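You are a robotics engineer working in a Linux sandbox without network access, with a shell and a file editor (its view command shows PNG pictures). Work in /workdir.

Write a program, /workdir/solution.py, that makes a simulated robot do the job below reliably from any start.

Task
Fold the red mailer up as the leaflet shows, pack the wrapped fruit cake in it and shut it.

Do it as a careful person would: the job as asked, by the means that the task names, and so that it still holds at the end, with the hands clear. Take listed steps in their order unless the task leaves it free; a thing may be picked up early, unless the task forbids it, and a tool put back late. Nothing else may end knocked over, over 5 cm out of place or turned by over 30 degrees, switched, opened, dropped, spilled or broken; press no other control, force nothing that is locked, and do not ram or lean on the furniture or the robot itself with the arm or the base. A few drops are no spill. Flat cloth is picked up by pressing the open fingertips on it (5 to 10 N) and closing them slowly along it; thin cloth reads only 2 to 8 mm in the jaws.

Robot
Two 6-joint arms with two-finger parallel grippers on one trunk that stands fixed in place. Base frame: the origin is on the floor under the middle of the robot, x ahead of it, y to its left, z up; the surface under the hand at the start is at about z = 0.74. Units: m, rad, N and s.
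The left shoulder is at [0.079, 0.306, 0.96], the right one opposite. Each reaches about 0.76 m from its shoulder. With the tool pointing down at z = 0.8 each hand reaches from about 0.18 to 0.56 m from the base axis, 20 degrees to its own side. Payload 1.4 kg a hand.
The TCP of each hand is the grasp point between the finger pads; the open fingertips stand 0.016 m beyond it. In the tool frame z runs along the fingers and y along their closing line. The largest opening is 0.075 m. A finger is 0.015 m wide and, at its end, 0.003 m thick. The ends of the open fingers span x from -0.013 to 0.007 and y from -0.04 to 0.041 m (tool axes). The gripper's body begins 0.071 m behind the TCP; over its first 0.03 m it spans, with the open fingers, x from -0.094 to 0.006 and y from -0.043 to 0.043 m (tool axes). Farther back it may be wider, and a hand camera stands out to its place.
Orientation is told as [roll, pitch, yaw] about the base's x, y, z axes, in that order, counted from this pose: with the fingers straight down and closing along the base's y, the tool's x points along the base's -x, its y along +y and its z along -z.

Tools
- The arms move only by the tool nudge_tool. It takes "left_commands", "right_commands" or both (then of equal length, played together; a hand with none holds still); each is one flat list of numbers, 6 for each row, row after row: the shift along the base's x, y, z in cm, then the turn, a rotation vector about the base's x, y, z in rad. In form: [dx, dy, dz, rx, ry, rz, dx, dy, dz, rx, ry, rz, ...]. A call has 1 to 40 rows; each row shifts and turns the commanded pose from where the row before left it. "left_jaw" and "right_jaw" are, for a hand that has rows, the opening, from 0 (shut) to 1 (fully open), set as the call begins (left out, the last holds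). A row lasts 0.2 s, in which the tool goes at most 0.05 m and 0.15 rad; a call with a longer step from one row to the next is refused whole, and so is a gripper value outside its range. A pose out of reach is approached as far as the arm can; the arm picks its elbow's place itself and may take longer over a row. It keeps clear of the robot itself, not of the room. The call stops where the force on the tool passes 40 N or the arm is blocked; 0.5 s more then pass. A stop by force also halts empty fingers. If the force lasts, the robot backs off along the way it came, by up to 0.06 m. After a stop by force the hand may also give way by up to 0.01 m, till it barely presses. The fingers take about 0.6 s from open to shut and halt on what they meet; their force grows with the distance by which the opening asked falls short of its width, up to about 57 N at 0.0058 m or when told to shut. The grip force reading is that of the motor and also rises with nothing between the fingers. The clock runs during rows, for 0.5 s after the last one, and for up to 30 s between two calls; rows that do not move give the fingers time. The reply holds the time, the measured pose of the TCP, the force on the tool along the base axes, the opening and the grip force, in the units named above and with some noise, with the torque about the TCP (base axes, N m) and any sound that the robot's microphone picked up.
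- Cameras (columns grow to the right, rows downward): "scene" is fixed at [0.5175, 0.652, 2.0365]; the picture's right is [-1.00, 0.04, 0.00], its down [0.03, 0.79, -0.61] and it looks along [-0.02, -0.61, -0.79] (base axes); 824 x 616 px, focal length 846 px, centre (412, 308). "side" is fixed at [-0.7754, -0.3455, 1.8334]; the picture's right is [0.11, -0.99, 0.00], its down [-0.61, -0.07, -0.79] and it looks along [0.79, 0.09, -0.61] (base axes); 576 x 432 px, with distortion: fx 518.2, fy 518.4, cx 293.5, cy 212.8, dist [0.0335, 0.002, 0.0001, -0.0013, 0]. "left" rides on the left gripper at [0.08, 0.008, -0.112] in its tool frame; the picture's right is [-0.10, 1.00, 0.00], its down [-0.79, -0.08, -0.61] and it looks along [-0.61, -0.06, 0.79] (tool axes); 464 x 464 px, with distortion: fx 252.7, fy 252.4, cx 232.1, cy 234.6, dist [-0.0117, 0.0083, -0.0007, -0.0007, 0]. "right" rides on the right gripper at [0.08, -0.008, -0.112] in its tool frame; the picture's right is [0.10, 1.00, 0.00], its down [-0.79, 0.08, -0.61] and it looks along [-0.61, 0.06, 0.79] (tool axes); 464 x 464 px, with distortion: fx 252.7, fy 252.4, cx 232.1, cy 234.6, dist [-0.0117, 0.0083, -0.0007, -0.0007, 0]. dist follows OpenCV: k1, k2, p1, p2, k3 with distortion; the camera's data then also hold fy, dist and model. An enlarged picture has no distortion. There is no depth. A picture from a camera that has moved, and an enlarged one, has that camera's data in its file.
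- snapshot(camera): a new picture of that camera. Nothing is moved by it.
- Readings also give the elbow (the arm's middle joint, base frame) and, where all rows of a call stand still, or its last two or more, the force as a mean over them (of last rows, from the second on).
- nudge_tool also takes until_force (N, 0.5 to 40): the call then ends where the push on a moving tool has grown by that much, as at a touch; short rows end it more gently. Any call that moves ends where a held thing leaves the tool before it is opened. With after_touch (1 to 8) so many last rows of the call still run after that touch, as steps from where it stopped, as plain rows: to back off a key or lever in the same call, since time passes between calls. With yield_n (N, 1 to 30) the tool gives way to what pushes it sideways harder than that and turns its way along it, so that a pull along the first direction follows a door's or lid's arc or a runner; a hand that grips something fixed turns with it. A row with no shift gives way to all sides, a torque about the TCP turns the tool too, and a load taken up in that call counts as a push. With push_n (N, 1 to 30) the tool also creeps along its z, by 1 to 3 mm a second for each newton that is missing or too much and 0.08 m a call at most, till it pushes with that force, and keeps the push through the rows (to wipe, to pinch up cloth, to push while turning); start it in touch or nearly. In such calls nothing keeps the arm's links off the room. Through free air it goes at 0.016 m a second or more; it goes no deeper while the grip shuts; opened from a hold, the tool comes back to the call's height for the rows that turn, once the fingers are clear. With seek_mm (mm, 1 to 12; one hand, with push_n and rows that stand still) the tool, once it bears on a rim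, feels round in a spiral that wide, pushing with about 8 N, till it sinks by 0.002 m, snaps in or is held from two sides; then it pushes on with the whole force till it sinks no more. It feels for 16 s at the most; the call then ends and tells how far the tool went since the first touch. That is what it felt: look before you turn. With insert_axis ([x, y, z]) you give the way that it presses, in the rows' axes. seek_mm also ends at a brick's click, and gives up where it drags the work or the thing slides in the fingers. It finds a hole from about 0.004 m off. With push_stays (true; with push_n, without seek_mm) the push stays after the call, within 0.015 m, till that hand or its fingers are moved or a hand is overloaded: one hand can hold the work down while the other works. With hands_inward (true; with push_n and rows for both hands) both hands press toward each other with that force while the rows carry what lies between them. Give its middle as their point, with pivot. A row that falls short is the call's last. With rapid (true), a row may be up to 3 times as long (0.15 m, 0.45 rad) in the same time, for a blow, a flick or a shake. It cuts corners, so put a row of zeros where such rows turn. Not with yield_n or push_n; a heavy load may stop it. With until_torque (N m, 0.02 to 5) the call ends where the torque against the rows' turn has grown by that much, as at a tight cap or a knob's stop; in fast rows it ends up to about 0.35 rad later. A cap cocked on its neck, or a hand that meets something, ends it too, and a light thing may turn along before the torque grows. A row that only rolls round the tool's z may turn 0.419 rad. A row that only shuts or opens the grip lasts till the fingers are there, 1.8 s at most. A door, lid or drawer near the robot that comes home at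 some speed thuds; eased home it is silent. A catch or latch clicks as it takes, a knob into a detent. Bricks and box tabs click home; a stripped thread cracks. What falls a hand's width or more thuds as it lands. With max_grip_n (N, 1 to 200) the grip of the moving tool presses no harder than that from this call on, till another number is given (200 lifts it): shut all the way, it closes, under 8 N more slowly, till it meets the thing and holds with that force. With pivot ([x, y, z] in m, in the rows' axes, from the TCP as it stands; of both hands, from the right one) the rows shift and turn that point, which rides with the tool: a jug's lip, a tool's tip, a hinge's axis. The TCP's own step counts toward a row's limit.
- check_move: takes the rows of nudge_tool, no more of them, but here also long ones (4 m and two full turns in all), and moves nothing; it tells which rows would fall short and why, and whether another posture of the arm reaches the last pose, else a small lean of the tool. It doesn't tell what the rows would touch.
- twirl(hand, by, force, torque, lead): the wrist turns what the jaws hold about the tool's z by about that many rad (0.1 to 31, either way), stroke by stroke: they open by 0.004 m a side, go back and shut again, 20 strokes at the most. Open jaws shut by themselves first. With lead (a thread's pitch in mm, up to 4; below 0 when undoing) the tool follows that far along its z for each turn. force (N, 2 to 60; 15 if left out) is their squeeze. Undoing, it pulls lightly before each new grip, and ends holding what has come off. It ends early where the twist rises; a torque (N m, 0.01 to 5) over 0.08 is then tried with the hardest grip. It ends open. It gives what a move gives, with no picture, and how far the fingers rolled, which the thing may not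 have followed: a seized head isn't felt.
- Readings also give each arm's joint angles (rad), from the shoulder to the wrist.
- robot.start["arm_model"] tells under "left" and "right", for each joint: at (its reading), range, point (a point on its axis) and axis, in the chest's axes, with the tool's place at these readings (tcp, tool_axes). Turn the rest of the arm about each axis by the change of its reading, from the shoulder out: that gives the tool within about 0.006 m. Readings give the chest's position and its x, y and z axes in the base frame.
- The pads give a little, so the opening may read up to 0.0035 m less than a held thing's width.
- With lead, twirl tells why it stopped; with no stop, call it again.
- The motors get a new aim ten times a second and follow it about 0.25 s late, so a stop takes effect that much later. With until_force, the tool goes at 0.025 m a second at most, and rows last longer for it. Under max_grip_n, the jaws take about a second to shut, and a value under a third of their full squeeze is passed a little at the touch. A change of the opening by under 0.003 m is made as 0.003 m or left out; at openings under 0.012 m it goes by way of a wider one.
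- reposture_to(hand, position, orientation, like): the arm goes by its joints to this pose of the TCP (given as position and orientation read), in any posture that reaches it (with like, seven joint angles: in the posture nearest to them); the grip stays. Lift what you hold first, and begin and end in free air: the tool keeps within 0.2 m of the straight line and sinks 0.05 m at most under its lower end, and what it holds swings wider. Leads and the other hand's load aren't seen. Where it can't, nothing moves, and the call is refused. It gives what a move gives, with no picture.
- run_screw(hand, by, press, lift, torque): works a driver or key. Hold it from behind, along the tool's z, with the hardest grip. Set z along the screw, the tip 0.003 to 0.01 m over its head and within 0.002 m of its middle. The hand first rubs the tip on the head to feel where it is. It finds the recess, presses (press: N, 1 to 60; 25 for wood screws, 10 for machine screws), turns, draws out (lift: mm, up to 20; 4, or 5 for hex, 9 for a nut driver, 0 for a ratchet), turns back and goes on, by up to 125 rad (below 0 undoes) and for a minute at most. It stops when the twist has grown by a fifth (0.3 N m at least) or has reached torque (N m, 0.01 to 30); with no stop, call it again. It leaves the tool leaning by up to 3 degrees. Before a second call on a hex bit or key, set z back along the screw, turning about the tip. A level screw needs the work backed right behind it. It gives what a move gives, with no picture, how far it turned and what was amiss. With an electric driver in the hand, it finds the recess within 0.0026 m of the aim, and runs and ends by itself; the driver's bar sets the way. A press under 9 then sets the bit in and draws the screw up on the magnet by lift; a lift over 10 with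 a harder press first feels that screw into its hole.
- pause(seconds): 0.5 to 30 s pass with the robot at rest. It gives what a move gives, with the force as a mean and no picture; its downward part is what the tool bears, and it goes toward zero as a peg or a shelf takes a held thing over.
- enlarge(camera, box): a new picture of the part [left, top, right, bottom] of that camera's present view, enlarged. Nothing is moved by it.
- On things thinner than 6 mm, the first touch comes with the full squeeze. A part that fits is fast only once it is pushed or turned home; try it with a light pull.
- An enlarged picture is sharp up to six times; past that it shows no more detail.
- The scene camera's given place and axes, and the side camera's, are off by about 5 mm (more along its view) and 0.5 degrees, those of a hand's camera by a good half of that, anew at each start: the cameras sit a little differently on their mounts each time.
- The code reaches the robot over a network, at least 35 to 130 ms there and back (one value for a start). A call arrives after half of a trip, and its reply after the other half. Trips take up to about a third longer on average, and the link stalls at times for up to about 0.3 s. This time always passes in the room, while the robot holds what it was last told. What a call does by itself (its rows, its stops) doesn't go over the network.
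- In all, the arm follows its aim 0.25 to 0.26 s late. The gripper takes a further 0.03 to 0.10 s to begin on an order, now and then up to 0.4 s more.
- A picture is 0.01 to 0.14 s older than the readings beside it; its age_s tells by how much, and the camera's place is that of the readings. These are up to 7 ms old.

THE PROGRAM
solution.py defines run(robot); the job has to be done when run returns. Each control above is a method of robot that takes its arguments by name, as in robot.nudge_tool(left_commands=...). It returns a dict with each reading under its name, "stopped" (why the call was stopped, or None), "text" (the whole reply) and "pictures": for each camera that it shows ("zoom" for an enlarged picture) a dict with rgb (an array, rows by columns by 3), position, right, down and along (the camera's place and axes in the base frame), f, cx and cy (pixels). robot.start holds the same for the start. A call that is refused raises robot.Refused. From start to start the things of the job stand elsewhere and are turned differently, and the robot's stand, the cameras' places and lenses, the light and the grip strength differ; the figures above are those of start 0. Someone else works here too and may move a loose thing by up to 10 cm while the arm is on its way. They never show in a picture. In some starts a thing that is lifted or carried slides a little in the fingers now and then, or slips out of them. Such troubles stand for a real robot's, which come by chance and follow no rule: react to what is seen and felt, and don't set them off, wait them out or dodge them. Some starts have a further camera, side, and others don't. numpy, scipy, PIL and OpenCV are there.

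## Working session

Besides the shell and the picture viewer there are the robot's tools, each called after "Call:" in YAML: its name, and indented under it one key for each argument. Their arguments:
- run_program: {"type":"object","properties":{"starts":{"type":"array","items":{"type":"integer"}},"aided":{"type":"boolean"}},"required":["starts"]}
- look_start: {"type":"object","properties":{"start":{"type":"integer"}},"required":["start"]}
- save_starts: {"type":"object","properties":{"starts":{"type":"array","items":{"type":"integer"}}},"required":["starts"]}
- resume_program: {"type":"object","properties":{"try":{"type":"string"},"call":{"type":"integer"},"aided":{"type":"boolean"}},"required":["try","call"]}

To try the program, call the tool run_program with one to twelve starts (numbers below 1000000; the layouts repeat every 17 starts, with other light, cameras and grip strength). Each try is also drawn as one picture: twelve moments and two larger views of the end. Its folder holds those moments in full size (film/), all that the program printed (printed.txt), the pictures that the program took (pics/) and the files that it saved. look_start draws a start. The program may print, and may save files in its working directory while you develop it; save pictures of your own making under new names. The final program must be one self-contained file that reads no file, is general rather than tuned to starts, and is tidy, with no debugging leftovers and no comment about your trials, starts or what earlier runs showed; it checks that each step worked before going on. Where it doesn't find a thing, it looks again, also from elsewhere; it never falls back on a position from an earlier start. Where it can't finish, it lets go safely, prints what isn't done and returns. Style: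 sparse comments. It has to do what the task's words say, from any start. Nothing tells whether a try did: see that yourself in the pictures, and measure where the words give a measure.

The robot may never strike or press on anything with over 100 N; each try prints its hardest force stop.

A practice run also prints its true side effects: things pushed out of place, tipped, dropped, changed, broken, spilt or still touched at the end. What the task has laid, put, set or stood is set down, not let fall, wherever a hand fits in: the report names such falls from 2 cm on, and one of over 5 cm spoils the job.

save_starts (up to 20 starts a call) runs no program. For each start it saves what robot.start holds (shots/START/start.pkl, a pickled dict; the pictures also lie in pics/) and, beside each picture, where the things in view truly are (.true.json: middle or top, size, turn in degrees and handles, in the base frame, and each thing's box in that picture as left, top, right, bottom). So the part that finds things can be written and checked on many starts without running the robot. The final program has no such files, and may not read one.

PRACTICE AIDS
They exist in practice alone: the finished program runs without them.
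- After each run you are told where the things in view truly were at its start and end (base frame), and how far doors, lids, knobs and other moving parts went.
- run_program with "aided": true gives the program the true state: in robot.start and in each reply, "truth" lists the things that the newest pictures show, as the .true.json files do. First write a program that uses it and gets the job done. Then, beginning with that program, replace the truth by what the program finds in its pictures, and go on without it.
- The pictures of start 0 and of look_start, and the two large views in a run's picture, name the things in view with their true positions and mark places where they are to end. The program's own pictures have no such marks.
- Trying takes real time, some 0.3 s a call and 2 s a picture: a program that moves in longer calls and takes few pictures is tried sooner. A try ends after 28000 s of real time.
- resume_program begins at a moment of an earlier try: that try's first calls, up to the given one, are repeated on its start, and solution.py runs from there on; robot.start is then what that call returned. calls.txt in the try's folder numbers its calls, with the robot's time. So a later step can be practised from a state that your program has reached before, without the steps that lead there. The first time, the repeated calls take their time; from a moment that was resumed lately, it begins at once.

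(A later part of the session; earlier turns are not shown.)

```bash
cd /workdir; cat k1.py; cat dev.py; cat x1.py x6.py b.sh
```

```text
"""Folds the red mailer, packs the fruit cake and shuts the lid.

Hand poses are those of the fingertips, in mm and degrees, in the mailer's frame:
origin on the table under the middle of its floor, x toward the lid, y to the left.
"""
from contextlib import suppress
from itertools import takewhile

import cv2
import numpy as np
from scipy import ndimage
from scipy.optimize import least_squares
from scipy.spatial.transform import Rotation

LEFT, RIGHT = 1, -1
SIDES = (LEFT, RIGHT)
NAME = {LEFT: 'left', RIGHT: 'right'}
JOINTS = [0, 1, 3, 4, 5, 6]
STIFFNESS = np.array([250, 300, 350, 22, 14, 10.0])
ARM_ERRORS = np.r_[np.radians([3] * 6), 2, 2, 2, np.radians([0.4] * 3), 2.5, 2.5, 5, np.radians([0.3] * 3), 0.005]
STRETCHED = np.array([0, 0, np.pi / 2, 0, np.pi / 2, 0])
DOWN = np.diag([-1.0, 1, -1])
X, Y, Z = np.eye(3)
TIP = 16.0
JAWS = 75.0
TABLE = 740.0
BASE = np.zeros(3)
SHIFT = 0.5


class Trouble(Exception):
    pass


def rot(vector):
    return cv2.Rodrigues(np.array(vector, float))[0]


def turn(axis, degrees):
    return rot(np.asarray(axis) * np.radians(degrees))


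def rotvec(matrix):
    return Rotation.from_matrix(matrix).as_rotvec()


def heading(degrees):
    return turn(Z, degrees)[:, 0]


def hand(side, boom, lean=0.0, toward=90.0):
    """Tool axes with the camera boom at an azimuth and the hand leaning toward another; mirrored for RIGHT."""
    return turn(heading(side * toward + 90), lean) @ turn(Z, side * boom - 180) @ DOWN


def at(side, x, y, z):
    return np.array([x, side * y, z], float)


def unit(vector):
    return np.asarray(vector, float) / np.linalg.norm(vector)


def push(force, offset):
    """The wrench of a force that the hand exerts at an offset from its fingertips."""
    return np.r_[force, np.cross(np.asarray(offset) / 1000, force)]


def picture_axes(picture):
    return Rotation.from_matrix(np.array([picture[k] for k in ('right', 'down', 'along')]).T).as_matrix()


class Arm:
    """Kinematics in the base frame (mm), with the joint offsets that the calibration finds."""

    def __init__(self, start, side):
        model, chest = start['arm_model'][NAME[side]], np.array(start['chest position'])
        axes = np.array(model['axis'])[JOINTS]
        self.zero = np.array(model['at'])[JOINTS]
        self.limits = np.array(model['range'])[JOINTS]
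        self.points = (np.array(model['point'])[JOINTS] + chest) * 1000
        self.axes = axes / np.linalg.norm(axes, axis=1)[:, None]
        self.tcp = (np.array(model['tcp']) + chest) * 1000
        self.tool = Rotation.from_matrix(np.array(model['tool_axes']).T).as_matrix()
        picture = start['pictures'][NAME[side]]
        self.eye = self.tool.T @ (np.array(picture['position']) * 1000 - self.tcp) - TIP * Z
        self.gaze = self.tool.T @ picture_axes(picture)
        self.tcp, self.tool, self.points, self.axes = self.chain(STRETCHED)
        self.zero = STRETCHED
        self.correct(np.zeros(len(ARM_ERRORS)))

    def correct(self, errors):
        self.errors = errors
        self.offsets, self.shift, tilt, self.mount, twist, (self.depth,) = np.split(errors * ARM_ERRORS, [6, 9, 12, 15, 18])
        self.tilt, self.twist = rot(tilt), rot(twist)

    def chain(self, q):
        R, t, points, axes = np.eye(3), np.zeros(3), [], []
        for point, axis, angle in zip(self.points, self.axes, q - self.zero):
            point, axis = R @ point + t, R @ axis
            points.append(point)
            axes.append(axis)
            step = rot(axis * angle)
            R, t = step @ R, step @ (t - point) + point
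        return R @ self.tcp + t, R @ self.tool, np.array(points), np.array(axes)

    def pose(self, readings):
        """Where the fingertips truly are, and the tool's axes."""
        tcp, R = self.chain(readings + self.offsets)[:2]
        return self.points[0] + self.shift + self.tilt @ (tcp + TIP * R[:, 2] - self.points[0]), self.tilt @ R

    def camera(self, readings):
        tip, R = self.pose(readings)
        return tip + R @ (self.eye + self.gaze @ self.mount), R @ self.twist @ self.gaze

    def give(self, q, wrench):
        """How far the soft joints yield while the fingertips exert a wrench."""
        tcp, R, points, axes = self.chain(q)
        return (np.cross(axes, (tcp + TIP * R[:, 2] - points) / 1000) @ wrench[:3] + axes @ wrench[3:]) / STIFFNESS

    def posture(self, tip, R):
        """Joint angles that put the fingertips there, or None."""
        P, sign = self.points, np.sign(self.axes.sum(1))
        knuckle = np.array([P[4, 0], P[0, 1], P[5, 2]])
        whole = R @ self.tool.T
        wrist = tip - R[:, 2] * TIP - whole @ (self.tcp - knuckle) - P[0]
        swing = np.arctan2(wrist[1], wrist[0])
        pitch, yaw, roll = Rotation.from_matrix(rot(-swing * Z) @ whole).as_euler('YZX')
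        upper, fore, last = (complex(v[2], v[0]) for v in (P[2] - P[1], P[3] - P[2], knuckle - P[3]))
        span = complex(wrist[2] + P[0, 2] - P[1, 2], np.hypot(*wrist[:2]) + P[0, 0] - P[1, 0]) - last * np.exp(1j * pitch)
        cosine = (abs(span) ** 2 - abs(upper) ** 2 - abs(fore) ** 2) / (2 * abs(upper) * abs(fore))
        if abs(cosine) > 0.985:
            return None
        elbow = np.arccos(cosine) - np.angle(fore / upper)
        shoulder = np.angle(span / (upper + fore * np.exp(1j * elbow)))
        return sign * [swing, shoulder, elbow, (pitch - shoulder - elbow + np.pi) % (2 * np.pi) - np.pi, yaw, roll] + STRETCHED

    def solve(self, tip, R):
        """The readings at which the fingertips are truly there, or None."""
        q = self.posture(self.points[0] + (tip - self.shift - self.points[0]) @ self.tilt, self.tilt.T @ R)
        return q - self.offsets if q is not None and self.margin(q - self.offsets) > 0.03 else None

    def joints_of(self, picture):
        R = picture_axes(picture) @ self.gaze.T
        return self.posture(np.array(picture['position']) * 1000 - R @ self.eye, R)

    def margin(self, q):
        return min((q - self.limits[:, 0]).min(), (self.limits[:, 1] - q).min())


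def mirrored(points):
    return [(x, -y) for x, y in points]


def symmetric(points):
    return points + mirrored(points)[::-1]


def blank():
    """The panels of the die-cut card: parent, a point of the crease, the crease's axis, outline. The floor can rock on the table."""
    panels = {
        'floor': (None, (61.5, 0), Y, symmetric([(-61.5, 108.2), (61.5, 108.2)])),
        'front': ('floor', (-61.5, 0), Y, symmetric([(-114, 3), (-118, 9), (-124, 10.6), (-124, 105), (-61.5, 105)])),
        'back': ('floor', (61.5, 0), -Y, symmetric([(61.5, 105), (124.6, 105)])),
        'lid': ('back', (124.6, 0), -Y, symmetric([(124.6, 96.6), (243.6, 96.6)])),
        'flap': ('lid', (243.6, 0), -Y, symmetric([(243.6, 91.6), (277, 91.6), (286, 90), (293, 85), (297.5, 78), (299, 70)])),
    }
    ear = [(64.3, 105), (64.3, 157), (68, 161), (106.5, 161), (120.3, 136), (122, 105)]
    inner = [(58.7, 178), (55.8, 237.5), (44, 237.5), (42, 240.5), (22, 240.5), (20, 237.5)]
    wing = [(127, 96.6), (128, 104), (133, 115), (143, 126), (158, 138), (177, 149.7), (218, 149.7), (236.5, 96.6)]
    for s in SIDES:
        for name, parent, crease, outline in (
                ('front ear', 'front', 105, [(-x, y) for x, y in ear]),
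                ('back ear', 'back', 105, ear),
                ('outer', 'floor', 108.2, [(-62.7, 108.2), (-62.7, 171.3), (62.7, 171.3), (62.7, 108.2)]),
                ('rim', ('outer', s), 171.3, [(-58.7, 171.3), (-58.7, 178), (58.7, 178), (58.7, 171.3)]),
                ('inner', ('rim', s), 178, inner + [(-x, y) for x, y in inner[::-1]]),
                ('wing', 'lid', 96.6, wing)):
            panels[name, s] = (parent, (0, s * crease), s * X, outline if s > 0 else mirrored(outline))
    return panels


PANELS = blank()
CARD = 3.0


def placement(panel, angles):
    """Rotation and shift that take a point of the flat card to where the folds have brought it."""
    parent, crease, axis, _ = PANELS[panel]
    R, t = placement(parent, angles) if parent else (np.eye(3), np.zeros(3))
    fold, crease = turn(axis, angles.get(panel, 0)), np.r_[crease, CARD / 2]
    return R @ fold, R @ (crease - fold @ crease) + t


def on(panel, point, angles):
    R, t = placement(panel, angles)
    return np.asarray(point, float) @ R.T + t


class Hands:
    """Moves both hands along paths given in the mailer's frame."""

    def __init__(self, robot, start):
        self.robot, self.reply, self.clicks = robot, robot.start, 0
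        self.angles = dict.fromkeys(PANELS, 0.0)
        self.arms = {s: Arm(start, s) for s in SIDES}
        self.origin, self.axes = TABLE * Z, np.eye(3)
        self.sync()

    def read(self, side, what):
        return self.reply[f'{NAME[side]}_{what}']

    def joints(self, side):
        return np.array(self.read(side, 'joint angles'))[JOINTS]

    def opening(self, side):
        return self.read(side, 'opening') * 1000

    def reading(self, side):
        return np.array(self.read(side, 'position')) * 1000, Rotation.from_euler('xyz', self.read(side, 'orientation')).as_matrix() @ DOWN

    def tip(self, side):
        tip, R = self.arms[side].pose(self.joints(side))
        return self.axes.T @ (tip - self.origin), self.axes.T @ R

    def sync(self):
        self.sent, self.rests = {s: self.reading(s) for s in SIDES}, dict.fromkeys(SIDES, 0)
        self.aim_here()

    def trim(self, side):
        """At rest in free air the readings scatter round the commanded pose, which a stop leaves unknown."""
        self.rests[side] += 1
        (p0, R0), (p, R), share = self.sent[side], self.reading(side), 1 / self.rests[side]
        self.sent[side] = p0 + share * (p - p0), rot(share * rotvec(R @ R0.T)) @ R0

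    def aim_here(self):
        self.aim = {s: (*self.tip(s), np.zeros(6)) for s in SIDES}

    def set_frame(self, pose):
        origin, axes = np.r_[pose[:2], TABLE], turn(Z, pose[2])
        change, shift = axes.T @ self.axes, axes.T @ (self.origin - origin)
        self.aim = {s: (change @ p + shift, change @ R, np.r_[change @ w[:3], change @ w[3:]])
                    for s, (p, R, w) in self.aim.items()}
        self.origin, self.axes = origin, axes

    def solve(self, side, point, R, slack=0):
        """Joint readings for a pose, or None; the hand may turn by the slack to get there."""
        arm, point = self.arms[side], self.origin + self.axes @ point
        across = unit(np.cross(point - arm.points[0], Z))
        turns = ((0, Z), *((sign * angle, axis) for angle in range(2, slack + 1, 2)
                           for axis in (across, np.cross(across, Z), Z) for sign in (1, -1)))
        found = (arm.solve(point, turn(axis, angle) @ self.axes @ R) for angle, axis in turns)
        return next((q for q in found if q is not None), None)

    def reaches(self, side, *path):
        """Whether the arm gets to all these poses, and a little beyond."""
        beyond = self.origin - self.arms[side].points[0]
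        return all(self.solve(side, point + spare * unit(point + beyond @ self.axes), R) is not None
                   for point, R, *_ in path for spare in (0, 6))

    def postures(self, side, start, goal, count):
        """Joint angles along a straight move, or along a move by the joints where that leaves the arm's reach."""
        (p0, R0), (p, R) = start, goal
        spin, shares = rotvec(R @ R0.T), np.arange(count + 1) / count
        angles = [self.solve(side, p0 + f * (p - p0), rot(f * spin) @ R0, 18) for f in shares]
        if angles[-1] is None:
            raise Trouble(f'the {NAME[side]} hand cannot reach {np.round(p)}')
        if any(q is None for q in angles[1:]):
            first = self.joints(side) if angles[0] is None else angles[0]
            angles = [first + f * (angles[-1] - first) for f in shares]
        return zip(shares[1:], angles[1:])

    def rows(self, side, path, step):
        arm, rows, sent, (p0, R0, w0) = self.arms[side], [], self.sent[side], self.aim[side]
        for p, R, *wrench in path:
            p, R = p0 if p is None else np.array(p, float), R0 if R is None else R
            w = np.r_[wrench[0], 0, 0, 0][:6] if wrench else np.zeros(6)
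            count = int(max(np.linalg.norm(p - p0) / step, np.linalg.norm(rotvec(R @ R0.T)) / min(0.13, step / 120),
                            np.linalg.norm((w - w0)[:3]) / 5)) + 1
            for f, q in self.postures(side, (p0, R0), (p, R), count):
                load = ((w0 + f * (w - w0)).reshape(2, 3) @ self.axes.T).ravel()
                new = arm.chain(q + arm.give(q, load))[:2]
                row = np.r_[(new[0] - sent[0]) / 10, rotvec(new[1] @ sent[1].T)]
                parts = int(max(np.linalg.norm(row[:3]) / 4.9, np.linalg.norm(row[3:]) / 0.148)) + 1
                rows += [(row / parts).tolist()] * parts
                sent = new
            p0, R0, w0 = p, R, w
        return rows, sent, (p0, R0, w0)

    def move(self, paths, step=40, hold=0, jaws=None, force=200, carrying=False):
        """Runs a path of (point, axes[, wrench]) for one hand or both; None keeps the point or axes."""
        plans = {s: self.rows(s, path, step) for s, path in paths.items()}
        count = max(len(plan[0]) for plan in plans.values()) + hold
        options = {} if jaws is None else {'max_grip_n': force, **{f'{NAME[s]}_jaw': jaws / JAWS for s in paths}}
        for s, (_, sent, aim) in plans.items():
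            self.sent[s], self.aim[s] = sent, aim
        for first in range(0, count, 40):
            for s, (rows, _, _) in plans.items():
                options[f'{NAME[s]}_commands'] = sum((rows + [[0.0] * 6] * count)[first:min(count, first + 40)], [])
            self.reply, options = self.robot.nudge_tool(**options), {}
            self.clicks += self.reply['text'].count('click')
            if self.reply['stopped'] or 'out of reach' in self.reply['text']:
                aims = dict(self.aim)
                self.sync()
                if 'left the tool' in self.reply['text'] and not carrying:
                    return self.move({s: [aims[s]] for s in SIDES}, step=10, hold=hold, carrying=True)
                raise Trouble(self.reply['stopped'] or 'an arm fell short of its aim')

    def go(self, side, *path, **options):
        self.move({side: path}, **options)

    def grip(self, side, opening, force=200, hold=4):
        self.go(side, self.aim[side], jaws=opening, force=force, hold=hold)

    def wait(self, seconds):
        self.reply = self.robot.pause(seconds=seconds)


import pickle, os, time, builtins
VERBOSE=False
def print(*a):
    builtins.print(*a,file=open('log.txt','a'))
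    if VERBOSE or str(a[0]).startswith(('Trying','GAVE','DONE','Stopped','The cake')): builtins.print(*[str(x)[:150] for x in a],'#%d'%T.calls)
TN={'front wall':'front','back wall':'back','lid':'lid','tuck flap':'flap'}
for _s in SIDES:
    for _a,_b in (('front ear','front ear'),('back ear','back ear'),('outer wall','outer'),('wall top','rim'),('inner wall','inner'),('lid wing','wing')): TN[NAME[_s]+' '+_a]=(_b,_s)
def sn(k): return k[:2] if isinstance(k,str) else 'RL'[k[1]>0]+(k[0][0]+'e' if 'ear' in k[0] else k[0][0])
def f1(v): return '['+' '.join('%.1f'%x for x in v)+']'
def f0(v): return '['+' '.join('%d'%round(x) for x in v)+']'
class T:
    start=None; ang={}; shown={}; box=None; cake=None; gauge=None; log=[]; marks=[]; calls=0; tilt=0; ctilt=0; cz=0
def note(reply):
    for t in reply.get('truth',[]):
        if t['name']=='red mailer': T.box=np.r_[np.array(t['centre'][:2])*1000,t['yaw']+90]; T.tilt=t['tilt']
        elif 'cake' in t['name']: T.cake=np.r_[np.array(t['centre'][:2])*1000,t['yaw']]; T.ctilt=t['tilt']; T.cz=t['centre'][2]*1000-740
        elif t['name'][11:] in TN: T.ang[TN[t['name'][11:]]]=t['now']
def mine(p):
    a,b=T.gauge; return np.r_[b[:2]+turn(Z,b[2]-a[2])[:2,:2]@(p-a)[:2],p[2]+b[2]-a[2]]
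def wrap(d,m=360): return np.r_[d[:2],(d[2]+m/2)%m-m/2]
class Spy:
    def __init__(s,robot): s.r=robot; s.start=robot.start; s.Refused=robot.Refused; note(s.start)
    def __getattr__(s,name):
        def call(**k):
            r=getattr(s.r,name)(**k); T.calls+=1; note(r); return r
        return call
_Hands=Hands
class Hands(_Hands):
    def move(s,paths,tag=None,**k):
        try: _Hands.move(s,paths,**k)
        except Trouble as e:
            s.say('TROUBLE %s %s'%(tag,e),paths); raise
        if tag: s.say(tag,paths)
        elif s.extra(): print('  ',s.extra())
    def extra(s):
        return ''.join(' <'+l[:150]+'>' for l in s.reply['text'].split('\n') if l and not l.startswith(('t:','left_','right_','left joints','right joints','chest','stops so','stopped')))
    def say(s,tag,hs=()):
        o='   '+tag
        for h in hs: o+=' %s%s e%s F%s w%.1f'%(NAME[h][0],f0(s.tip(h)[0]),f0(s.tip(h)[0]-s.aim[h][0]),f0(s.axes.T@s.reply.get(NAME[h]+'_mean force',s.read(h,'ft_force'))),s.opening(h))
        for h in SIDES:
            F=s.axes.T@s.read(h,'ft_force')
            if h not in hs and np.linalg.norm(F)>27: o+=' (%s F%s)'%(NAME[h][0],f0(F))
        if T.gauge is not None and T.box is not None:
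            for nm,p,tl in (('box',T.box,T.tilt),('cake',T.cake,T.ctilt)):
                if np.abs(p-T.shown.get(nm,0)).max()>1.5 or abs(tl-T.shown.get(nm+'t',0))>1:
                    q=mine(p); o+=' %s%s/%d'%(nm,f0(wrap(np.r_[(s.axes.T@(np.r_[q[:2],740]-s.origin))[:2],q[2]-np.degrees(rotvec(s.axes)[2])])),tl); T.shown[nm]=p; T.shown[nm+'t']=tl
        for k,v in T.ang.items():
            if abs(v-T.shown.get(k,0))>1.5: o+=' %s=%d'%(sn(k),round(v)); T.shown[k]=v
        print(o+s.extra())
_Eyes=Eyes
class Eyes(_Eyes):
    def view(s,side):
        pic=s.robot.snapshot(camera=NAME[side])['pictures'][NAME[side]]; H=s.rig
        T.log.append(dict(side=side,pic=dict(pic,rgb=cv2.imencode('.png',pic['rgb'],[cv2.IMWRITE_PNG_COMPRESSION,1])[1]),w=H.opening(side),err=H.arms[side].errors.copy(),box=T.box,cake=T.cake,ang=dict(T.ang),gauge=T.gauge,call=T.calls,ctilt=T.ctilt))
        v=View(pic,H.arms[side],H.opening(side)); v.n=len(T.log)-1; return v
    def sight(s,views):
        n=_Eyes.sight(s,views); T.gauge=None if T.box is None else (T.box,s.poses[-1])
        print('cal %d/%d'%(n,len(views)),*map(f1,s.poses),'true',T.box,'rms %.2f'%np.sqrt(np.mean(calibrate.left**2))); return n
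_find_mailer=find_mailer
def find_mailer(views,pose,angles,outcome,*more):
    t=time.time(); bad,p,a=_find_mailer(views,pose,angles,outcome,*more); T.marks.append(('mailer',[v.n for v in views],pose,dict(angles),outcome,p,a))
    o='look #%d bad %.3f %s'%(T.calls,bad,f0(p))
    if T.gauge is None: print(o,*['%s=%d'%(sn(k),round(a[k])) for k in a if k in outcome or abs(a[k]-angles[k])>3]); return bad,p,a
    e=wrap(p-mine(T.box)); print(o,'err',f1(e),*['%s=%d(%d)'%(sn(k),round(a[k]),round(T.ang.get(k,0))) for k in a if k in outcome or abs(a[k]-T.ang.get(k,0))>5])
    if CHEAT:
        a={k:(T.ang[k] if abs(a[k]-T.ang[k])>3 else a[k]) for k in a}
        if np.abs(e).max()>5: p=p-e; print('   (true pose used)')
        bad=0
    return bad,p,a
_find_cake=find_cake
def find_cake(views,centre,reach):
    p=_find_cake(views,centre,reach); T.marks.append(('cake',[getattr(v,'n',-1) for v in views],centre,reach,p))
    print('   cake',None if p is None else f0(p)+(f1(wrap(p-mine(T.cake),180)) if T.gauge else ''))
    if CHEAT and T.gauge and len(views)==1 and (p is None or np.abs(wrap(p-mine(T.cake),180)).max()>6): p=mine(T.cake); print('   (true cake used)')
    return p
_Job=Job
class Job(_Job):
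    def map_room(s):
        _Job.map_room(s); r=s.room; print('room',r.angle,'%.0f'%r.offset,*map(f0,r.goals.values()))
    def try_to(s,action,*a,**k):
        print('>',action.__name__,*[x for x in a if isinstance(x,int)],'#%d'%T.calls,'t%.0f'%s.rig.reply['t']); s.save()
        if STOP(s,action): raise SystemExit
        _Job.try_to(s,action,*a,**k)
    def save(s):
        T.marks.append(('state',T.calls,dict(pose=s.pose,cake=s.cake,angles=dict(s.rig.angles),packed=s.packed,gauge=T.gauge,err={k:a.errors for k,a in s.rig.arms.items()},sent=dict(s.rig.sent),room={k:getattr(s.room,k) for k in ('angle','offset','edge','home','goals')},field=np.float16(s.room.clear(MAP[...,:2])),truth=(T.box,T.cake,dict(T.ang)),extra={k:v for k,v in s.__dict__.items() if k not in('rig','eyes','room','views')})))
def dump(robot):
    st=T.start or dict(robot.start)
    import resource; print('memory',resource.getrusage(0).ru_maxrss//1000)
    pickle.dump((st,T.log,T.marks),open('log.pkl','wb'))
CHEAT=False
STOP=lambda job,action: False
def resumed(robot,run,call):
    import glob
    st,_,marks=pickle.load(open(glob.glob(f'/workdir/runs/{run}*/log.pkl')[0],'rb')); S=[m[2] for m in marks if m[0]=='state' and m[1]==call][-1]
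    T.start=st; T.calls=call; T.gauge=S['gauge']; job=Job.__new__(Job); spy=Spy(robot)
    if 'truth' in S: T.box,T.cake,T.ang=S['truth']; T.shown=dict(T.ang); note(robot.start)
    rig=job.rig=Hands.__new__(Hands); rig.robot=spy; rig.reply=robot.start; rig.clicks=0; rig.angles=dict(S['angles']); rig.arms={s:Arm(st,s) for s in SIDES}
    for s in SIDES: rig.arms[s].correct(S['err'][s])
    job.eyes=Eyes(spy,rig); job.__dict__.update(S.get('extra',{})); job.pose,job.cake,job.packed=S['pose'],S['cake'],S['packed']
    r=job.room=Room.__new__(Room); r.__dict__.update(S['room']); F=np.float32(S.get('field',np.full(MAP.shape[:2],200.)))
    r.clear=lambda points: ndimage.map_coordinates(F,np.moveaxis(points-CORNER,-1,0)/CELL,order=1,mode='nearest')
    r.costs={'edge':r.edge_cost,'flat':r.work_cost,'work':r.work_cost,'pack':r.pack_cost}; r.goals['flat']=r.home; r.goals['pack']=PLACES[r.pack_cost(PLACES).argmin()]; r.near=LEFT if r.home[1]>-30 else RIGHT
    rig.origin,rig.axes=np.r_[job.pose[:2],TABLE],turn(Z,job.pose[2]); rig.sent=dict(S['sent']); rig.rests=dict.fromkeys(SIDES,20)
    rig.aim={}
    for s in SIDES:
        tcp,R=rig.sent[s]; tip,R=rig.arms[s].pose(rig.arms[s].posture(tcp+TIP*R[:,2],R)); rig.aim[s]=(rig.axes.T@(tip-rig.origin),rig.axes.T@R,np.zeros(6))
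    return job
def play(robot,job,*parts):
    try:
        for part in parts: part()
        print('DONE')
    except Trouble as e: print('GAVE UP',e)
    except SystemExit: pass
    except Exception:
        import traceback; print('GAVE UP crash',traceback.format_exc().split('\n')[-2]); print(traceback.format_exc())
    finally:
        try: job.save()
        except Exception: pass
        dump(robot)
def st(M,s):
    a=T.ang; print('      grip %.0f  %.1f %.1f %.1f'%(M.read(s,'grasp_force'),*(a.get((k,s),0) for k in ('outer','rim','inner'))),'tab',f1(on(('inner',s),(32,s*242,1.5),a)))


def run(robot):
    job = Job(Spy(robot))
    play(robot, job, job.set_out, job.raise_ends, job.turn_in_ears, job.lock_sides, job.pack, job.shut)


VERBOSE=True
RAKES=RAKES[-1:]
def run(robot):
    job = resumed(robot,'085_start46',50); rig=job.rig
    play(robot, job, job.fetch_cake)
cat k1.py f1.py p1.py p2.py p3.py f2.py p4.py j1.py dev.py "$@" > solution.py
```

```bash
cd /workdir; ls runs/090_start58 runs/090_start58/film; grep -n -i "look\|action\|again\|GAVE\|true" runs/090_start58/log.txt | cut -c1-330 | head -80
```

```text
runs/090_start58:
calls.txt
film
film.png
log.pkl
log.txt
pics
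printed.txt
solution.py

runs/090_start58/film:
00_0s.png
01_37s.png
02_90s.png
03_132s.png
04_212s.png
05_295s.png
06_463s.png
07_646s.png
08_806s.png
09_945s.png
10_1166s.png
11_1321s.png
1:cal 3/6 [334.7 -98.1 -76.1] true [ 331. -106.  -77.] rms 0.49
2:cal 6/11 [331.8 -98.9 -76.7] true [ 331. -106.  -77.] rms 0.62
10:look #55 bad 0.001 [332 -101 -77] err [0.6 -2.1 0.1]
17:look #80 bad 0.001 [332 -101 -77] err [0.4 -2.4 0.1]
25:look #102 bad 0.000 [374 33 -45] err [-0.1 -0.6 0.7]
33:look #124 bad 0.000 [377 67 -32] err [-1.6 0.9 0.4]
41:look #146 bad 0.000 [377 72 -30] err [-1.5 0.4 -0.1] Lfe=5(0)
43:cal 14/16 [330.8 -99.4 -76.7] [374.5 70.0 -29.8] true [378.  64. -30.] rms 0.82
45:look #194 bad 0.000 [376 71 -30] err [1.3 1.0 -0.0]
54:look #217 bad 0.000 [377 72 -30] err [1.8 1.3 0.7] fr=82(82) Lfe=1(-1) Rfe=-2(-1)
59:look #238 bad 0.000 [396 -31 0] err [2.4 0.2 0.6] Ro=-5(0)
69:look #266 bad 0.000 [400 -30 0] err [2.1 -0.0 0.7] fr=78(76) ba=27(29) Ro=-5(1)
79:look #292 bad 0.000 [393 -30 2] err [3.5 0.2 0.5] ba=82(82) Lbe=0(-1) Rbe=-1(-1) Ro=-5(0)
87:look #314 bad 0.000 [393 -30 2] err [3.0 0.1 0.4] ba=61(62) Lbe=84(86) Lo=-5(0) Ro=-6(0)
95:look #336 bad 0.000 [393 -29 2] err [2.8 0.7 0.5] ba=60(60) Lo=-6(0) Li=6(0) Rbe=95(92) Ro=-6(0)
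103:look #358 bad 0.000 [393 -29 2] err [3.0 0.6 0.5] fr=63(63) Lfe=91(88) Lo=-6(0) Lr=5(0) Li=6(0) Ro=-6(0)
111:look #380 bad 0.000 [393 -29 2] err [3.2 0.6 0.5] fr=61(61) Lo=-6(0) Lr=6(0) Li=6(0) Rfe=97(94) Ro=-6(0)
118:look #403 bad 0.000 [396 -29 2] err [2.2 0.4 0.7] fr=78(76) Lo=29(33) Lr=5(0) Li=6(0) Ro=-6(0)
125:look #426 bad 0.001 [400 -28 2] err [2.9 1.1 -0.0] fr=79(76) Lr=5(0) Li=6(0) Ro=29(34)
142:   again l[-7 103 20] e[1 -2 0] F[0 0 0] w9.3 Li=110
148:   again l[-7 105 19] e[1 0 -1] F[0 0 0] w8.7 Lr=69 Li=111
154:   again l[-9 106 18] e[-1 1 -2] F[1 -1 0] w9.3 Lr=69 Li=111
160:   again l[-10 105 19] e[-2 0 -1] F[1 -1 -1] w8.7 Lr=68 Li=112
166:   again l[-8 105 19] e[0 0 -1] F[1 -1 0] w8.4 Li=111
172:   again l[-9 106 19] e[-1 1 -1] F[0 -1 0] w9.0 Lr=68 Li=112
178:   again l[-9 106 20] e[-1 1 0] F[1 -1 0] w8.4 box[-1 0 0]/1 Lr=68 Li=112
184:   again l[-8 105 19] e[0 0 -1] F[1 -1 0] w8.7 Lr=68 Li=112
193:look #488 bad 0.000 [404 -29 3] err [2.9 1.2 0.5] fr=79(76) ba=82(81) Lfe=95(88) Lbe=91(86) Lo=53(51) Lr=60(42) Li=85(67) Rfe=98(93) Rbe=97(91)
210:   again l[-7 104 18] e[1 -1 -2] F[0 0 0] w2.7 Lr=56 Li=99
216:   again l[-6 104 18] e[2 -1 -2] F[1 0 2] w2.1 Lo=12 Lfe=91
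222:   again l[-6 105 19] e[2 0 -1] F[0 1 1] w2.7 Lo=17 Lr=41 Lfe=90 Li=67
228:   again l[-9 105 19] e[-1 0 -1] F[0 -1 0] w2.1
234:   again l[-10 105 19] e[-2 0 -1] F[1 -1 0] w2.1
240:   again l[-10 106 18] e[-2 1 -2] F[0 -1 0] w2.1
246:   again l[-10 106 18] e[-2 1 -2] F[-1 0 0] w3.0 Lbe=85
252:   again l[-9 105 17] e[-1 0 -3] F[0 -1 0] w2.1
259:Trying again: a finger slid off the card
260:look #550 bad 0.004 [408 -31 4] err [2.9 1.1 0.9] fr=78(76) ba=77(77) Lfe=100(88) Lbe=88(85) Lo=18(17) Lr=50(37) Li=67(62) Rfe=98(93) Rbe=97(91)
277:   again l[-8 104 17] e[0 -1 -3] F[0 -1 0] w2.1
283:   again l[-7 104 18] e[1 -1 -2] F[0 -1 0] w2.1
289:   again l[-8 105 18] e[0 0 -2] F[0 -1 0] w3.0
295:   again l[-9 105 17] e[-1 0 -3] F[0 -1 0] w2.1
301:   again l[-9 106 16] e[-1 1 -4] F[0 -1 0] w2.1
307:   again l[-8 105 19] e[0 0 -1] F[0 -1 0] w2.1
313:   again l[-8 106 18] e[0 1 -2] F[0 0 0] w3.0
319:   again l[-10 106 17] e[-2 1 -3] F[0 -1 0] w2.1
326:Trying again: a finger slid off the card
327:look #612 bad 0.001 [410 -32 8] err [3.8 0.9 0.8] fr=78(76) ba=75(76) Lfe=104(83) Lbe=86(85) Lo=17(17) Lr=52(36) Li=46(61) Rfe=98(93) Rbe=97(91)
334:look #637 bad 0.000 [406 -20 10] err [3.5 0.3 0.1] Lfe=104(83) Lr=52(36) Li=46(61) Rfe=98(93) Rbe=97(91)
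339:look #658 bad 0.001 [395 -32 1] err [2.7 -0.2 0.7] Lfe=104(83) Lr=52(36) Li=46(61) Rfe=99(93) Rbe=97(91) Ri=5(0)
356:   again l[-7 106 18] e[1 1 -2] F[-1 0 0] w2.1 Lfe=91
362:   again l[-9 105 18] e[-1 0 -2] F[-1 1 0] w2.1
368:   again l[-7 106 17] e[1 1 -3] F[1 -1 0] w3.0
374:   again l[-7 105 18] e[1 0 -2] F[0 -1 0] w2.1 box[-1 -1 -1]/0
380:   again l[-8 105 19] e[0 0 -1] F[0 0 0] w2.1
386:   again l[-8 107 17] e[0 2 -3] F[0 -1 0] w2.1 box[-2 0 -1]/0
392:   again l[-8 105 19] e[0 0 -1] F[-1 0 0] w3.0 Lfe=90
398:   again l[-9 105 17] e[-1 0 -3] F[0 0 0] w2.1
405:Trying again: a finger slid off the card
406:look #720 bad 0.000 [400 -35 2] err [3.0 -1.2 0.3] fr=79(76) ba=76(76) Lfe=107(88) Lbe=85(85) Lo=16(17) Lr=54(36) Li=44(61) Rfe=99(93) Rbe=98(91) Ri=5(0)
408:GAVE UP a side wall would not stay folded
```

```bash
cd /workdir; sed -n 110,260p runs/090_start58/log.txt | cut -c1-260
```

```text
   off r[-54 -135 115] e[-1 -3 -2] F[0 -1 -1] w0.0 Rfe=94
look #380 bad 0.000 [393 -29 2] err [3.2 0.6 0.5] fr=61(61) Lo=-6(0) Lr=6(0) Li=6(0) Rfe=97(94) Ro=-6(0)
   cake [667 -238 5][-1.5 5.4 0.2]
> crease_side 1 #380 t724
   upright l[-64 68 24] e[-2 0 -1] F[-1 1 3] w2.1 fr=90
   rolled l[-63 115 48] e[-1 1 0] F[-1 -1 4] w2.1 box[-1 62 -1]/63 ba=65 Lo=63
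   back l[-61 69 26] e[0 1 1] F[0 2 1] w2.1 box[0 1 -1]/1 Lo=33
   let go l[-62 52 100] e[-1 0 1] F[0 0 -1] w27.9 ba=68 fr=76
look #403 bad 0.000 [396 -29 2] err [2.2 0.4 0.7] fr=78(76) Lo=29(33) Lr=5(0) Li=6(0) Ro=-6(0)
   cake [668 -238 7][0.1 5.3 1.8]
> crease_side -1 #403 t767
   upright r[-61 -68 24] e[1 0 -2] F[-1 -1 2] w2.1 box[2 0 0]/0 fr=89
   rolled r[-62 -112 48] e[-1 1 0] F[-1 -3 6] w2.1 box[0 -61 0]/64 Ro=64
   back r[-61 -68 26] e[1 0 1] F[-1 -1 0] w2.1 box[1 0 0]/1 Ro=34
   let go r[-61 -53 98] e[0 0 -1] F[0 0 -1] w27.9 ba=70 fr=76
look #426 bad 0.001 [400 -28 2] err [2.9 1.1 -0.0] fr=79(76) Lr=5(0) Li=6(0) Ro=29(34)
   cake [667 -240 3][-1.6 3.2 -2.0]
> roll_side 1 #426 t809
   upright r[-63 -62 23] e[-1 0 -3] F[-2 1 9] w2.1 box[-1 0 0]/0 fr=90
   behind l[184 55 172] e[0 0 2] F[1 -1 1] w0.0
   squared l[56 54 200] e[5 -1 1] F[2 1 0] w0.0 ba=92 li=6 Lbe=88
   off l[-1 228 189] e[-1 -2 -1] F[1 0 0] w0.0 ba=82 li=1 Lbe=86
   outside l[-9 255 22] e[-1 -3 0] F[-1 0 2] w48.0
   roll l[-7 95 51] e[1 2 -1] F[0 0 3] w48.0 Lbe=90 Lo=90 Lr=59 Li=60
   close l[-7 87 36] e[1 -1 1] F[0 1 2] w44.1 Lr=72
   close l[-5 92 24] e[3 0 2] F[0 1 3] w37.2 Lbe=93 Lr=79 Li=68
   close l[-6 95 20] e[2 -1 3] F[0 -1 2] w29.1 Lbe=89 Lr=76 Li=82
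   eased r[-62 -61 25] e[0 1 -1] F[2 0 -1] w2.1
   squeeze l[-6 102 20] e[2 -2 1] F[1 -1 0] w8.4 box[-3 -3 0]/0 Lr=68 Li=112
      grip 56  90.0 68.1 111.9 tab [32.0 102.0 3.1]
   open l[-6 103 20] e[2 -2 0] F[1 -1 0] w14.1 Li=107
      grip 0  89.7 68.0 107.0 tab [32.0 96.4 3.4]
   again l[-7 103 20] e[1 -2 0] F[0 0 0] w9.3 Li=110
      grip 5  90.0 69.5 110.5 tab [32.0 101.9 2.9]
   slide l[-7 103 12] e[1 -2 1] F[0 -1 7] w9.3 Lr=70
      grip 5  90.0 69.9 110.2 tab [32.0 102.0 2.9]
   open l[-8 104 19] e[0 -1 -1] F[0 -1 0] w14.4 box[-3 0 0]/1 Lr=67 Li=107
      grip 1  89.6 67.4 106.9 tab [32.0 95.7 3.6]
   again l[-7 105 19] e[1 0 -1] F[0 0 0] w8.7 Lr=69 Li=111
      grip 23  90.0 69.0 111.0 tab [32.0 101.9 3.0]
   slide l[-9 104 14] e[-1 -1 3] F[-2 0 19] w8.7 box[-2 -3 0]/0
      grip 23  90.0 69.5 110.6 tab [32.0 102.0 2.9]
   open l[-10 105 18] e[-2 0 -2] F[0 0 -1] w14.1 box[-3 1 0]/1 Lr=67 Li=108
      grip 1  89.7 67.3 107.5 tab [32.0 96.2 3.5]
   again l[-9 106 18] e[-1 1 -2] F[1 -1 0] w9.3 Lr=69 Li=111
      grip 7  90.0 68.9 111.1 tab [32.0 101.9 3.0]
   slide l[-10 104 11] e[-2 -1 0] F[-1 0 9] w9.3 box[-2 -3 0]/0
      grip 8  90.0 69.1 110.9 tab [32.0 101.9 3.0]
   open l[-9 104 19] e[-1 -1 -1] F[1 -1 -1] w14.4 box[-3 0 0]/1 Lr=67 Li=108
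      grip 0  89.6 66.6 107.6 tab [32.0 95.6 3.7]
   again l[-10 105 19] e[-2 0 -1] F[1 -1 -1] w8.7 Lr=68 Li=112
      grip 22  90.0 68.4 111.6 tab [32.0 102.0 3.1]
   slide l[-10 105 14] e[-2 0 3] F[-4 1 17] w8.7 box[-2 -3 0]/0
      grip 23  90.0 68.7 111.3 tab [32.0 102.0 3.0]
   open l[-9 104 19] e[-1 -1 -1] F[0 0 -2] w13.8 box[-2 0 0]/1 Li=108
      grip 1  89.7 67.0 107.7 tab [32.0 96.1 3.6]
   again l[-8 105 19] e[0 0 -1] F[1 -1 0] w8.4 Li=111
      grip 49  90.0 68.7 111.4 tab [32.0 102.1 3.0]
   slide l[-9 104 14] e[-1 -1 3] F[-1 0 17] w8.4 box[-2 -2 0]/0
      grip 49  90.0 68.8 111.2 tab [32.0 102.0 3.0]
   open l[-9 105 19] e[-1 0 -1] F[0 -1 -1] w14.1 box[-2 1 0]/1 Lr=66 Li=108
      grip 0  89.7 66.3 108.2 tab [32.0 95.9 3.7]
   again l[-9 106 19] e[-1 1 -1] F[0 -1 0] w9.0 Lr=68 Li=112
      grip 9  90.0 68.0 112.0 tab [32.0 102.0 3.1]
   slide l[-9 104 14] e[-1 -1 3] F[-2 1 10] w9.0 box[-1 -2 0]/0
      grip 9  90.0 68.3 111.7 tab [32.0 102.0 3.1]
   open l[-9 105 20] e[-1 0 0] F[1 -1 -2] w14.4 box[-2 2 0]/1 Lr=66 Li=108
      grip 1  89.7 66.0 108.2 tab [32.0 95.6 3.7]
   again l[-9 106 20] e[-1 1 0] F[1 -1 0] w8.4 box[-1 0 0]/1 Lr=68 Li=112
      grip 49  90.0 67.8 112.2 tab [32.0 102.0 3.1]
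   slide l[-9 104 14] e[-1 -1 3] F[-2 0 20] w8.4 box[0 -3 0]/1
      grip 49  90.1 67.8 112.2 tab [32.0 102.0 3.1]
   open l[-9 105 19] e[-1 0 -1] F[0 0 -1] w14.1 box[-1 1 0]/1 Lr=66 Li=109
      grip 1  89.7 66.0 108.6 tab [32.0 96.1 3.7]
   again l[-8 105 19] e[0 0 -1] F[1 -1 0] w8.7 Lr=68 Li=112
      grip 27  90.1 67.6 112.3 tab [32.0 101.9 3.1]
   slide l[-8 104 14] e[0 -1 3] F[-5 2 20] w8.7 box[1 -3 0]/1
      grip 27  90.1 67.8 112.1 tab [32.0 101.9 3.1]
   up l[-10 105 84] e[-2 0 -1] F[0 0 -1] w25.8 box[0 1 0]/1 Lbe=86 Lo=53 Lr=42 Li=67
   touch l[-7 102 69] e[1 -1 4] F[-2 2 5] w0.0 box[2 -2 0]/1 Lo=50 Lr=44 Li=72
   press l[-10 90 63] e[-2 -13 -3] F[-1 -3 18] w0.0 Lbe=113 Lo=64
   pressed l[-45 153 170] e[0 3 0] F[0 -1 0] w0.0 Lo=52 Lr=42 Li=67
   let go r[-61 -98 90] e[0 -1 -1] F[1 0 -1] w28.2 fr=76
look #488 bad 0.000 [404 -29 3] err [2.9 1.2 0.5] fr=79(76) ba=82(81) Lfe=95(88) Lbe=91(86) Lo=53(51) Lr=60(42) Li=85(67) Rfe=98(93) Rbe=97(91)
   cake [672 -238 7][3.8 5.2 2.3]
> roll_side 1 #488 t918
   upright r[-62 -64 21] e[-1 -2 -4] F[-2 0 9] w2.1 box[0 0 -1]/0 ba=80 Lbe=86 fr=90
   behind l[150 55 185] e[-3 0 1] F[-2 1 -1] w0.0
   squared l[56 54 199] e[5 -1 0] F[2 1 0] w0.0 box[-1 0 -1]/2 ba=92 li=5 fl=2 fr=91
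   off l[1 231 189] e[1 1 -1] F[1 1 1] w0.0 box[-1 0 -1]/0 ba=82 li=1
   outside l[-10 257 22] e[-2 -2 0] F[0 0 1] w47.7
   roll l[-14 113 49] e[-6 20 -2] F[-2 3 6] w47.7 ba=86 Lbe=76 Lo=26 Lr=53 Li=72
   close l[-9 95 33] e[-1 7 -2] F[-1 2 2] w43.8 ba=84 Lbe=100 Lo=24 Lr=62 Lfe=102 Li=96
   close l[-7 93 21] e[1 1 -1] F[-1 0 0] w36.9 Lbe=98 Lo=27 Lr=66 Lfe=99 Li=108
   close l[-6 95 17] e[2 -1 0] F[1 0 2] w28.8 Lbe=95 Lfe=96 Li=110
   eased r[-62 -63 22] e[0 -1 -3] F[0 0 -1] w2.1 fr=90
   squeeze l[-6 104 16] e[2 0 -3] F[1 -1 0] w2.1 ba=81 Lbe=91 Lo=17 Lr=62 Lfe=91 Li=108
      grip 57  17.1 62.3 108.1 tab [32.0 106.3 18.3]
   open l[-6 101 18] e[2 -4 -2] F[1 -2 0] w13.8 Lbe=88 Lo=13
      grip 0  12.6 61.2 107.7 tab [32.0 107.7 20.0]
   again l[-7 104 18] e[1 -1 -2] F[0 0 0] w2.7 Lr=56 Li=99
      grip 6  13.5 55.9 99.3 tab [32.0 109.2 35.0]
   slide l[-7 104 11] e[1 -1 0] F[-1 0 8] w2.7 box[-2 -2 -1]/0 Lbe=86 Li=101
      grip 6  11.5 57.1 100.9 tab [32.0 109.5 32.0]
   open l[-6 102 18] e[2 -3 -2] F[1 -1 0] w13.8 Lo=9 Lfe=88 Li=94
      grip 0  8.7 55.9 93.8 tab [32.0 113.9 40.7]
   again l[-6 104 18] e[2 -1 -2] F[1 0 2] w2.1 Lo=12 Lfe=91
      grip 57  11.6 55.0 92.5 tab [32.0 112.9 43.2]
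   slide l[-6 104 15] e[2 -1 4] F[-1 1 21] w2.1 fr=91
      grip 57  11.2 54.9 93.0 tab [32.0 113.0 42.7]
   open l[-5 104 19] e[3 -1 -1] F[0 -1 0] w14.1 box[-3 0 0]/0 ba=80 Lo=7 Lr=54 Lfe=88 Li=89
      grip 0  6.6 53.8 89.4 tab [32.0 118.9 46.8]
   again l[-6 105 19] e[2 0 -1] F[0 1 1] w2.7 Lo=17 Lr=41 Lfe=90 Li=67
      grip 5  16.8 41.2 66.6 tab [32.0 135.8 78.1]
   slide l[-7 105 12] e[1 0 1] F[-1 0 10] w3.0
      grip 6  16.9 41.1 66.6 tab [32.0 135.8 78.2]
   open l[-10 107 19] e[-2 2 -1] F[1 0 -1] w13.8 Lr=39 Lfe=88 Li=64
      grip 0  16.7 39.0 64.2 tab [32.0 140.5 80.6]
   again l[-9 105 19] e[-1 0 -1] F[0 -1 0] w2.1
      grip 57  16.8 39.0 64.2 tab [32.0 140.4 80.7]
   slide l[-9 104 15] e[-1 -1 4] F[-1 1 21] w2.1 box[-4 -2 -2]/0
      grip 57  16.8 39.0 64.2 tab [32.0 140.4 80.7]
   open l[-10 105 19] e[-2 0 -1] F[1 0 0] w14.1
      grip 0  16.8 39.0 64.2 tab [32.0 140.4 80.7]
   again l[-10 105 19] e[-2 0 -1] F[1 -1 0] w2.1
      grip 57  16.8 39.0 64.2 tab [32.0 140.4 80.7]
   slide l[-10 106 14] e[-2 1 3] F[-3 1 22] w2.1
      grip 57  16.8 39.0 64.2 tab [32.0 140.4 80.7]
   open l[-10 105 18] e[-2 0 -2] F[1 0 0] w14.1 box[-2 -1 -1]/0
      grip 0  16.7 38.8 64.0 tab [32.0 140.9 80.9]
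   again l[-10 106 18] e[-2 1 -2] F[0 -1 0] w2.1
      grip 57  16.7 38.8 64.0 tab [32.0 140.9 80.9]
   slide l[-9 105 14] e[-1 0 3] F[-2 0 22] w2.1
      grip 57  16.8 38.8 64.0 tab [32.0 140.8 80.9]
   open l[-10 106 18] e[-2 1 -2] F[1 0 -1] w14.1
      grip 0  16.7 38.3 63.3 tab [32.0 142.1 81.5]
   again l[-10 106 18] e[-2 1 -2] F[-1 0 0] w3.0 Lbe=85
      grip 5  16.7 38.3 63.3 tab [32.0 142.1 81.5]
   slide l[-10 106 9] e[-2 1 -2] F[-1 0 6] w3.0
      grip 4  16.7 38.3 63.3 tab [32.0 142.1 81.5]
   open l[-9 106 17] e[-1 1 -3] F[0 -1 -1] w13.8
      grip 0  16.7 38.3 63.3 tab [32.0 142.1 81.5]
   again l[-9 105 17] e[-1 0 -3] F[0 -1 0] w2.1
      grip 57  16.7 38.3 63.3 tab [32.0 142.1 81.5]
   slide l[-10 105 14] e[-2 0 3] F[-2 1 19] w2.1 ba=78 Lfe=90
      grip 57  16.7 38.3 63.3 tab [32.0 142.1 81.5]
   up l[-9 106 82] e[-1 1 -3] F[0 0 -2] w26.1 Lr=37 Lfe=88 Li=62
   touch l[-9 104 64] e[-1 1 -1] F[0 0 1] w0.0
   press l[-33 116 45] e[-25 13 -20] F[0 0 0] w0.0
Trying again: a finger slid off the card
look #550 bad 0.004 [408 -31 4] err [2.9 1.1 0.9] fr=78(76) ba=77(77) Lfe=100(88) Lbe=88(85) Lo=18(17) Lr=50(37) Li=67(62) Rfe=98(93) Rbe=97(91)
```

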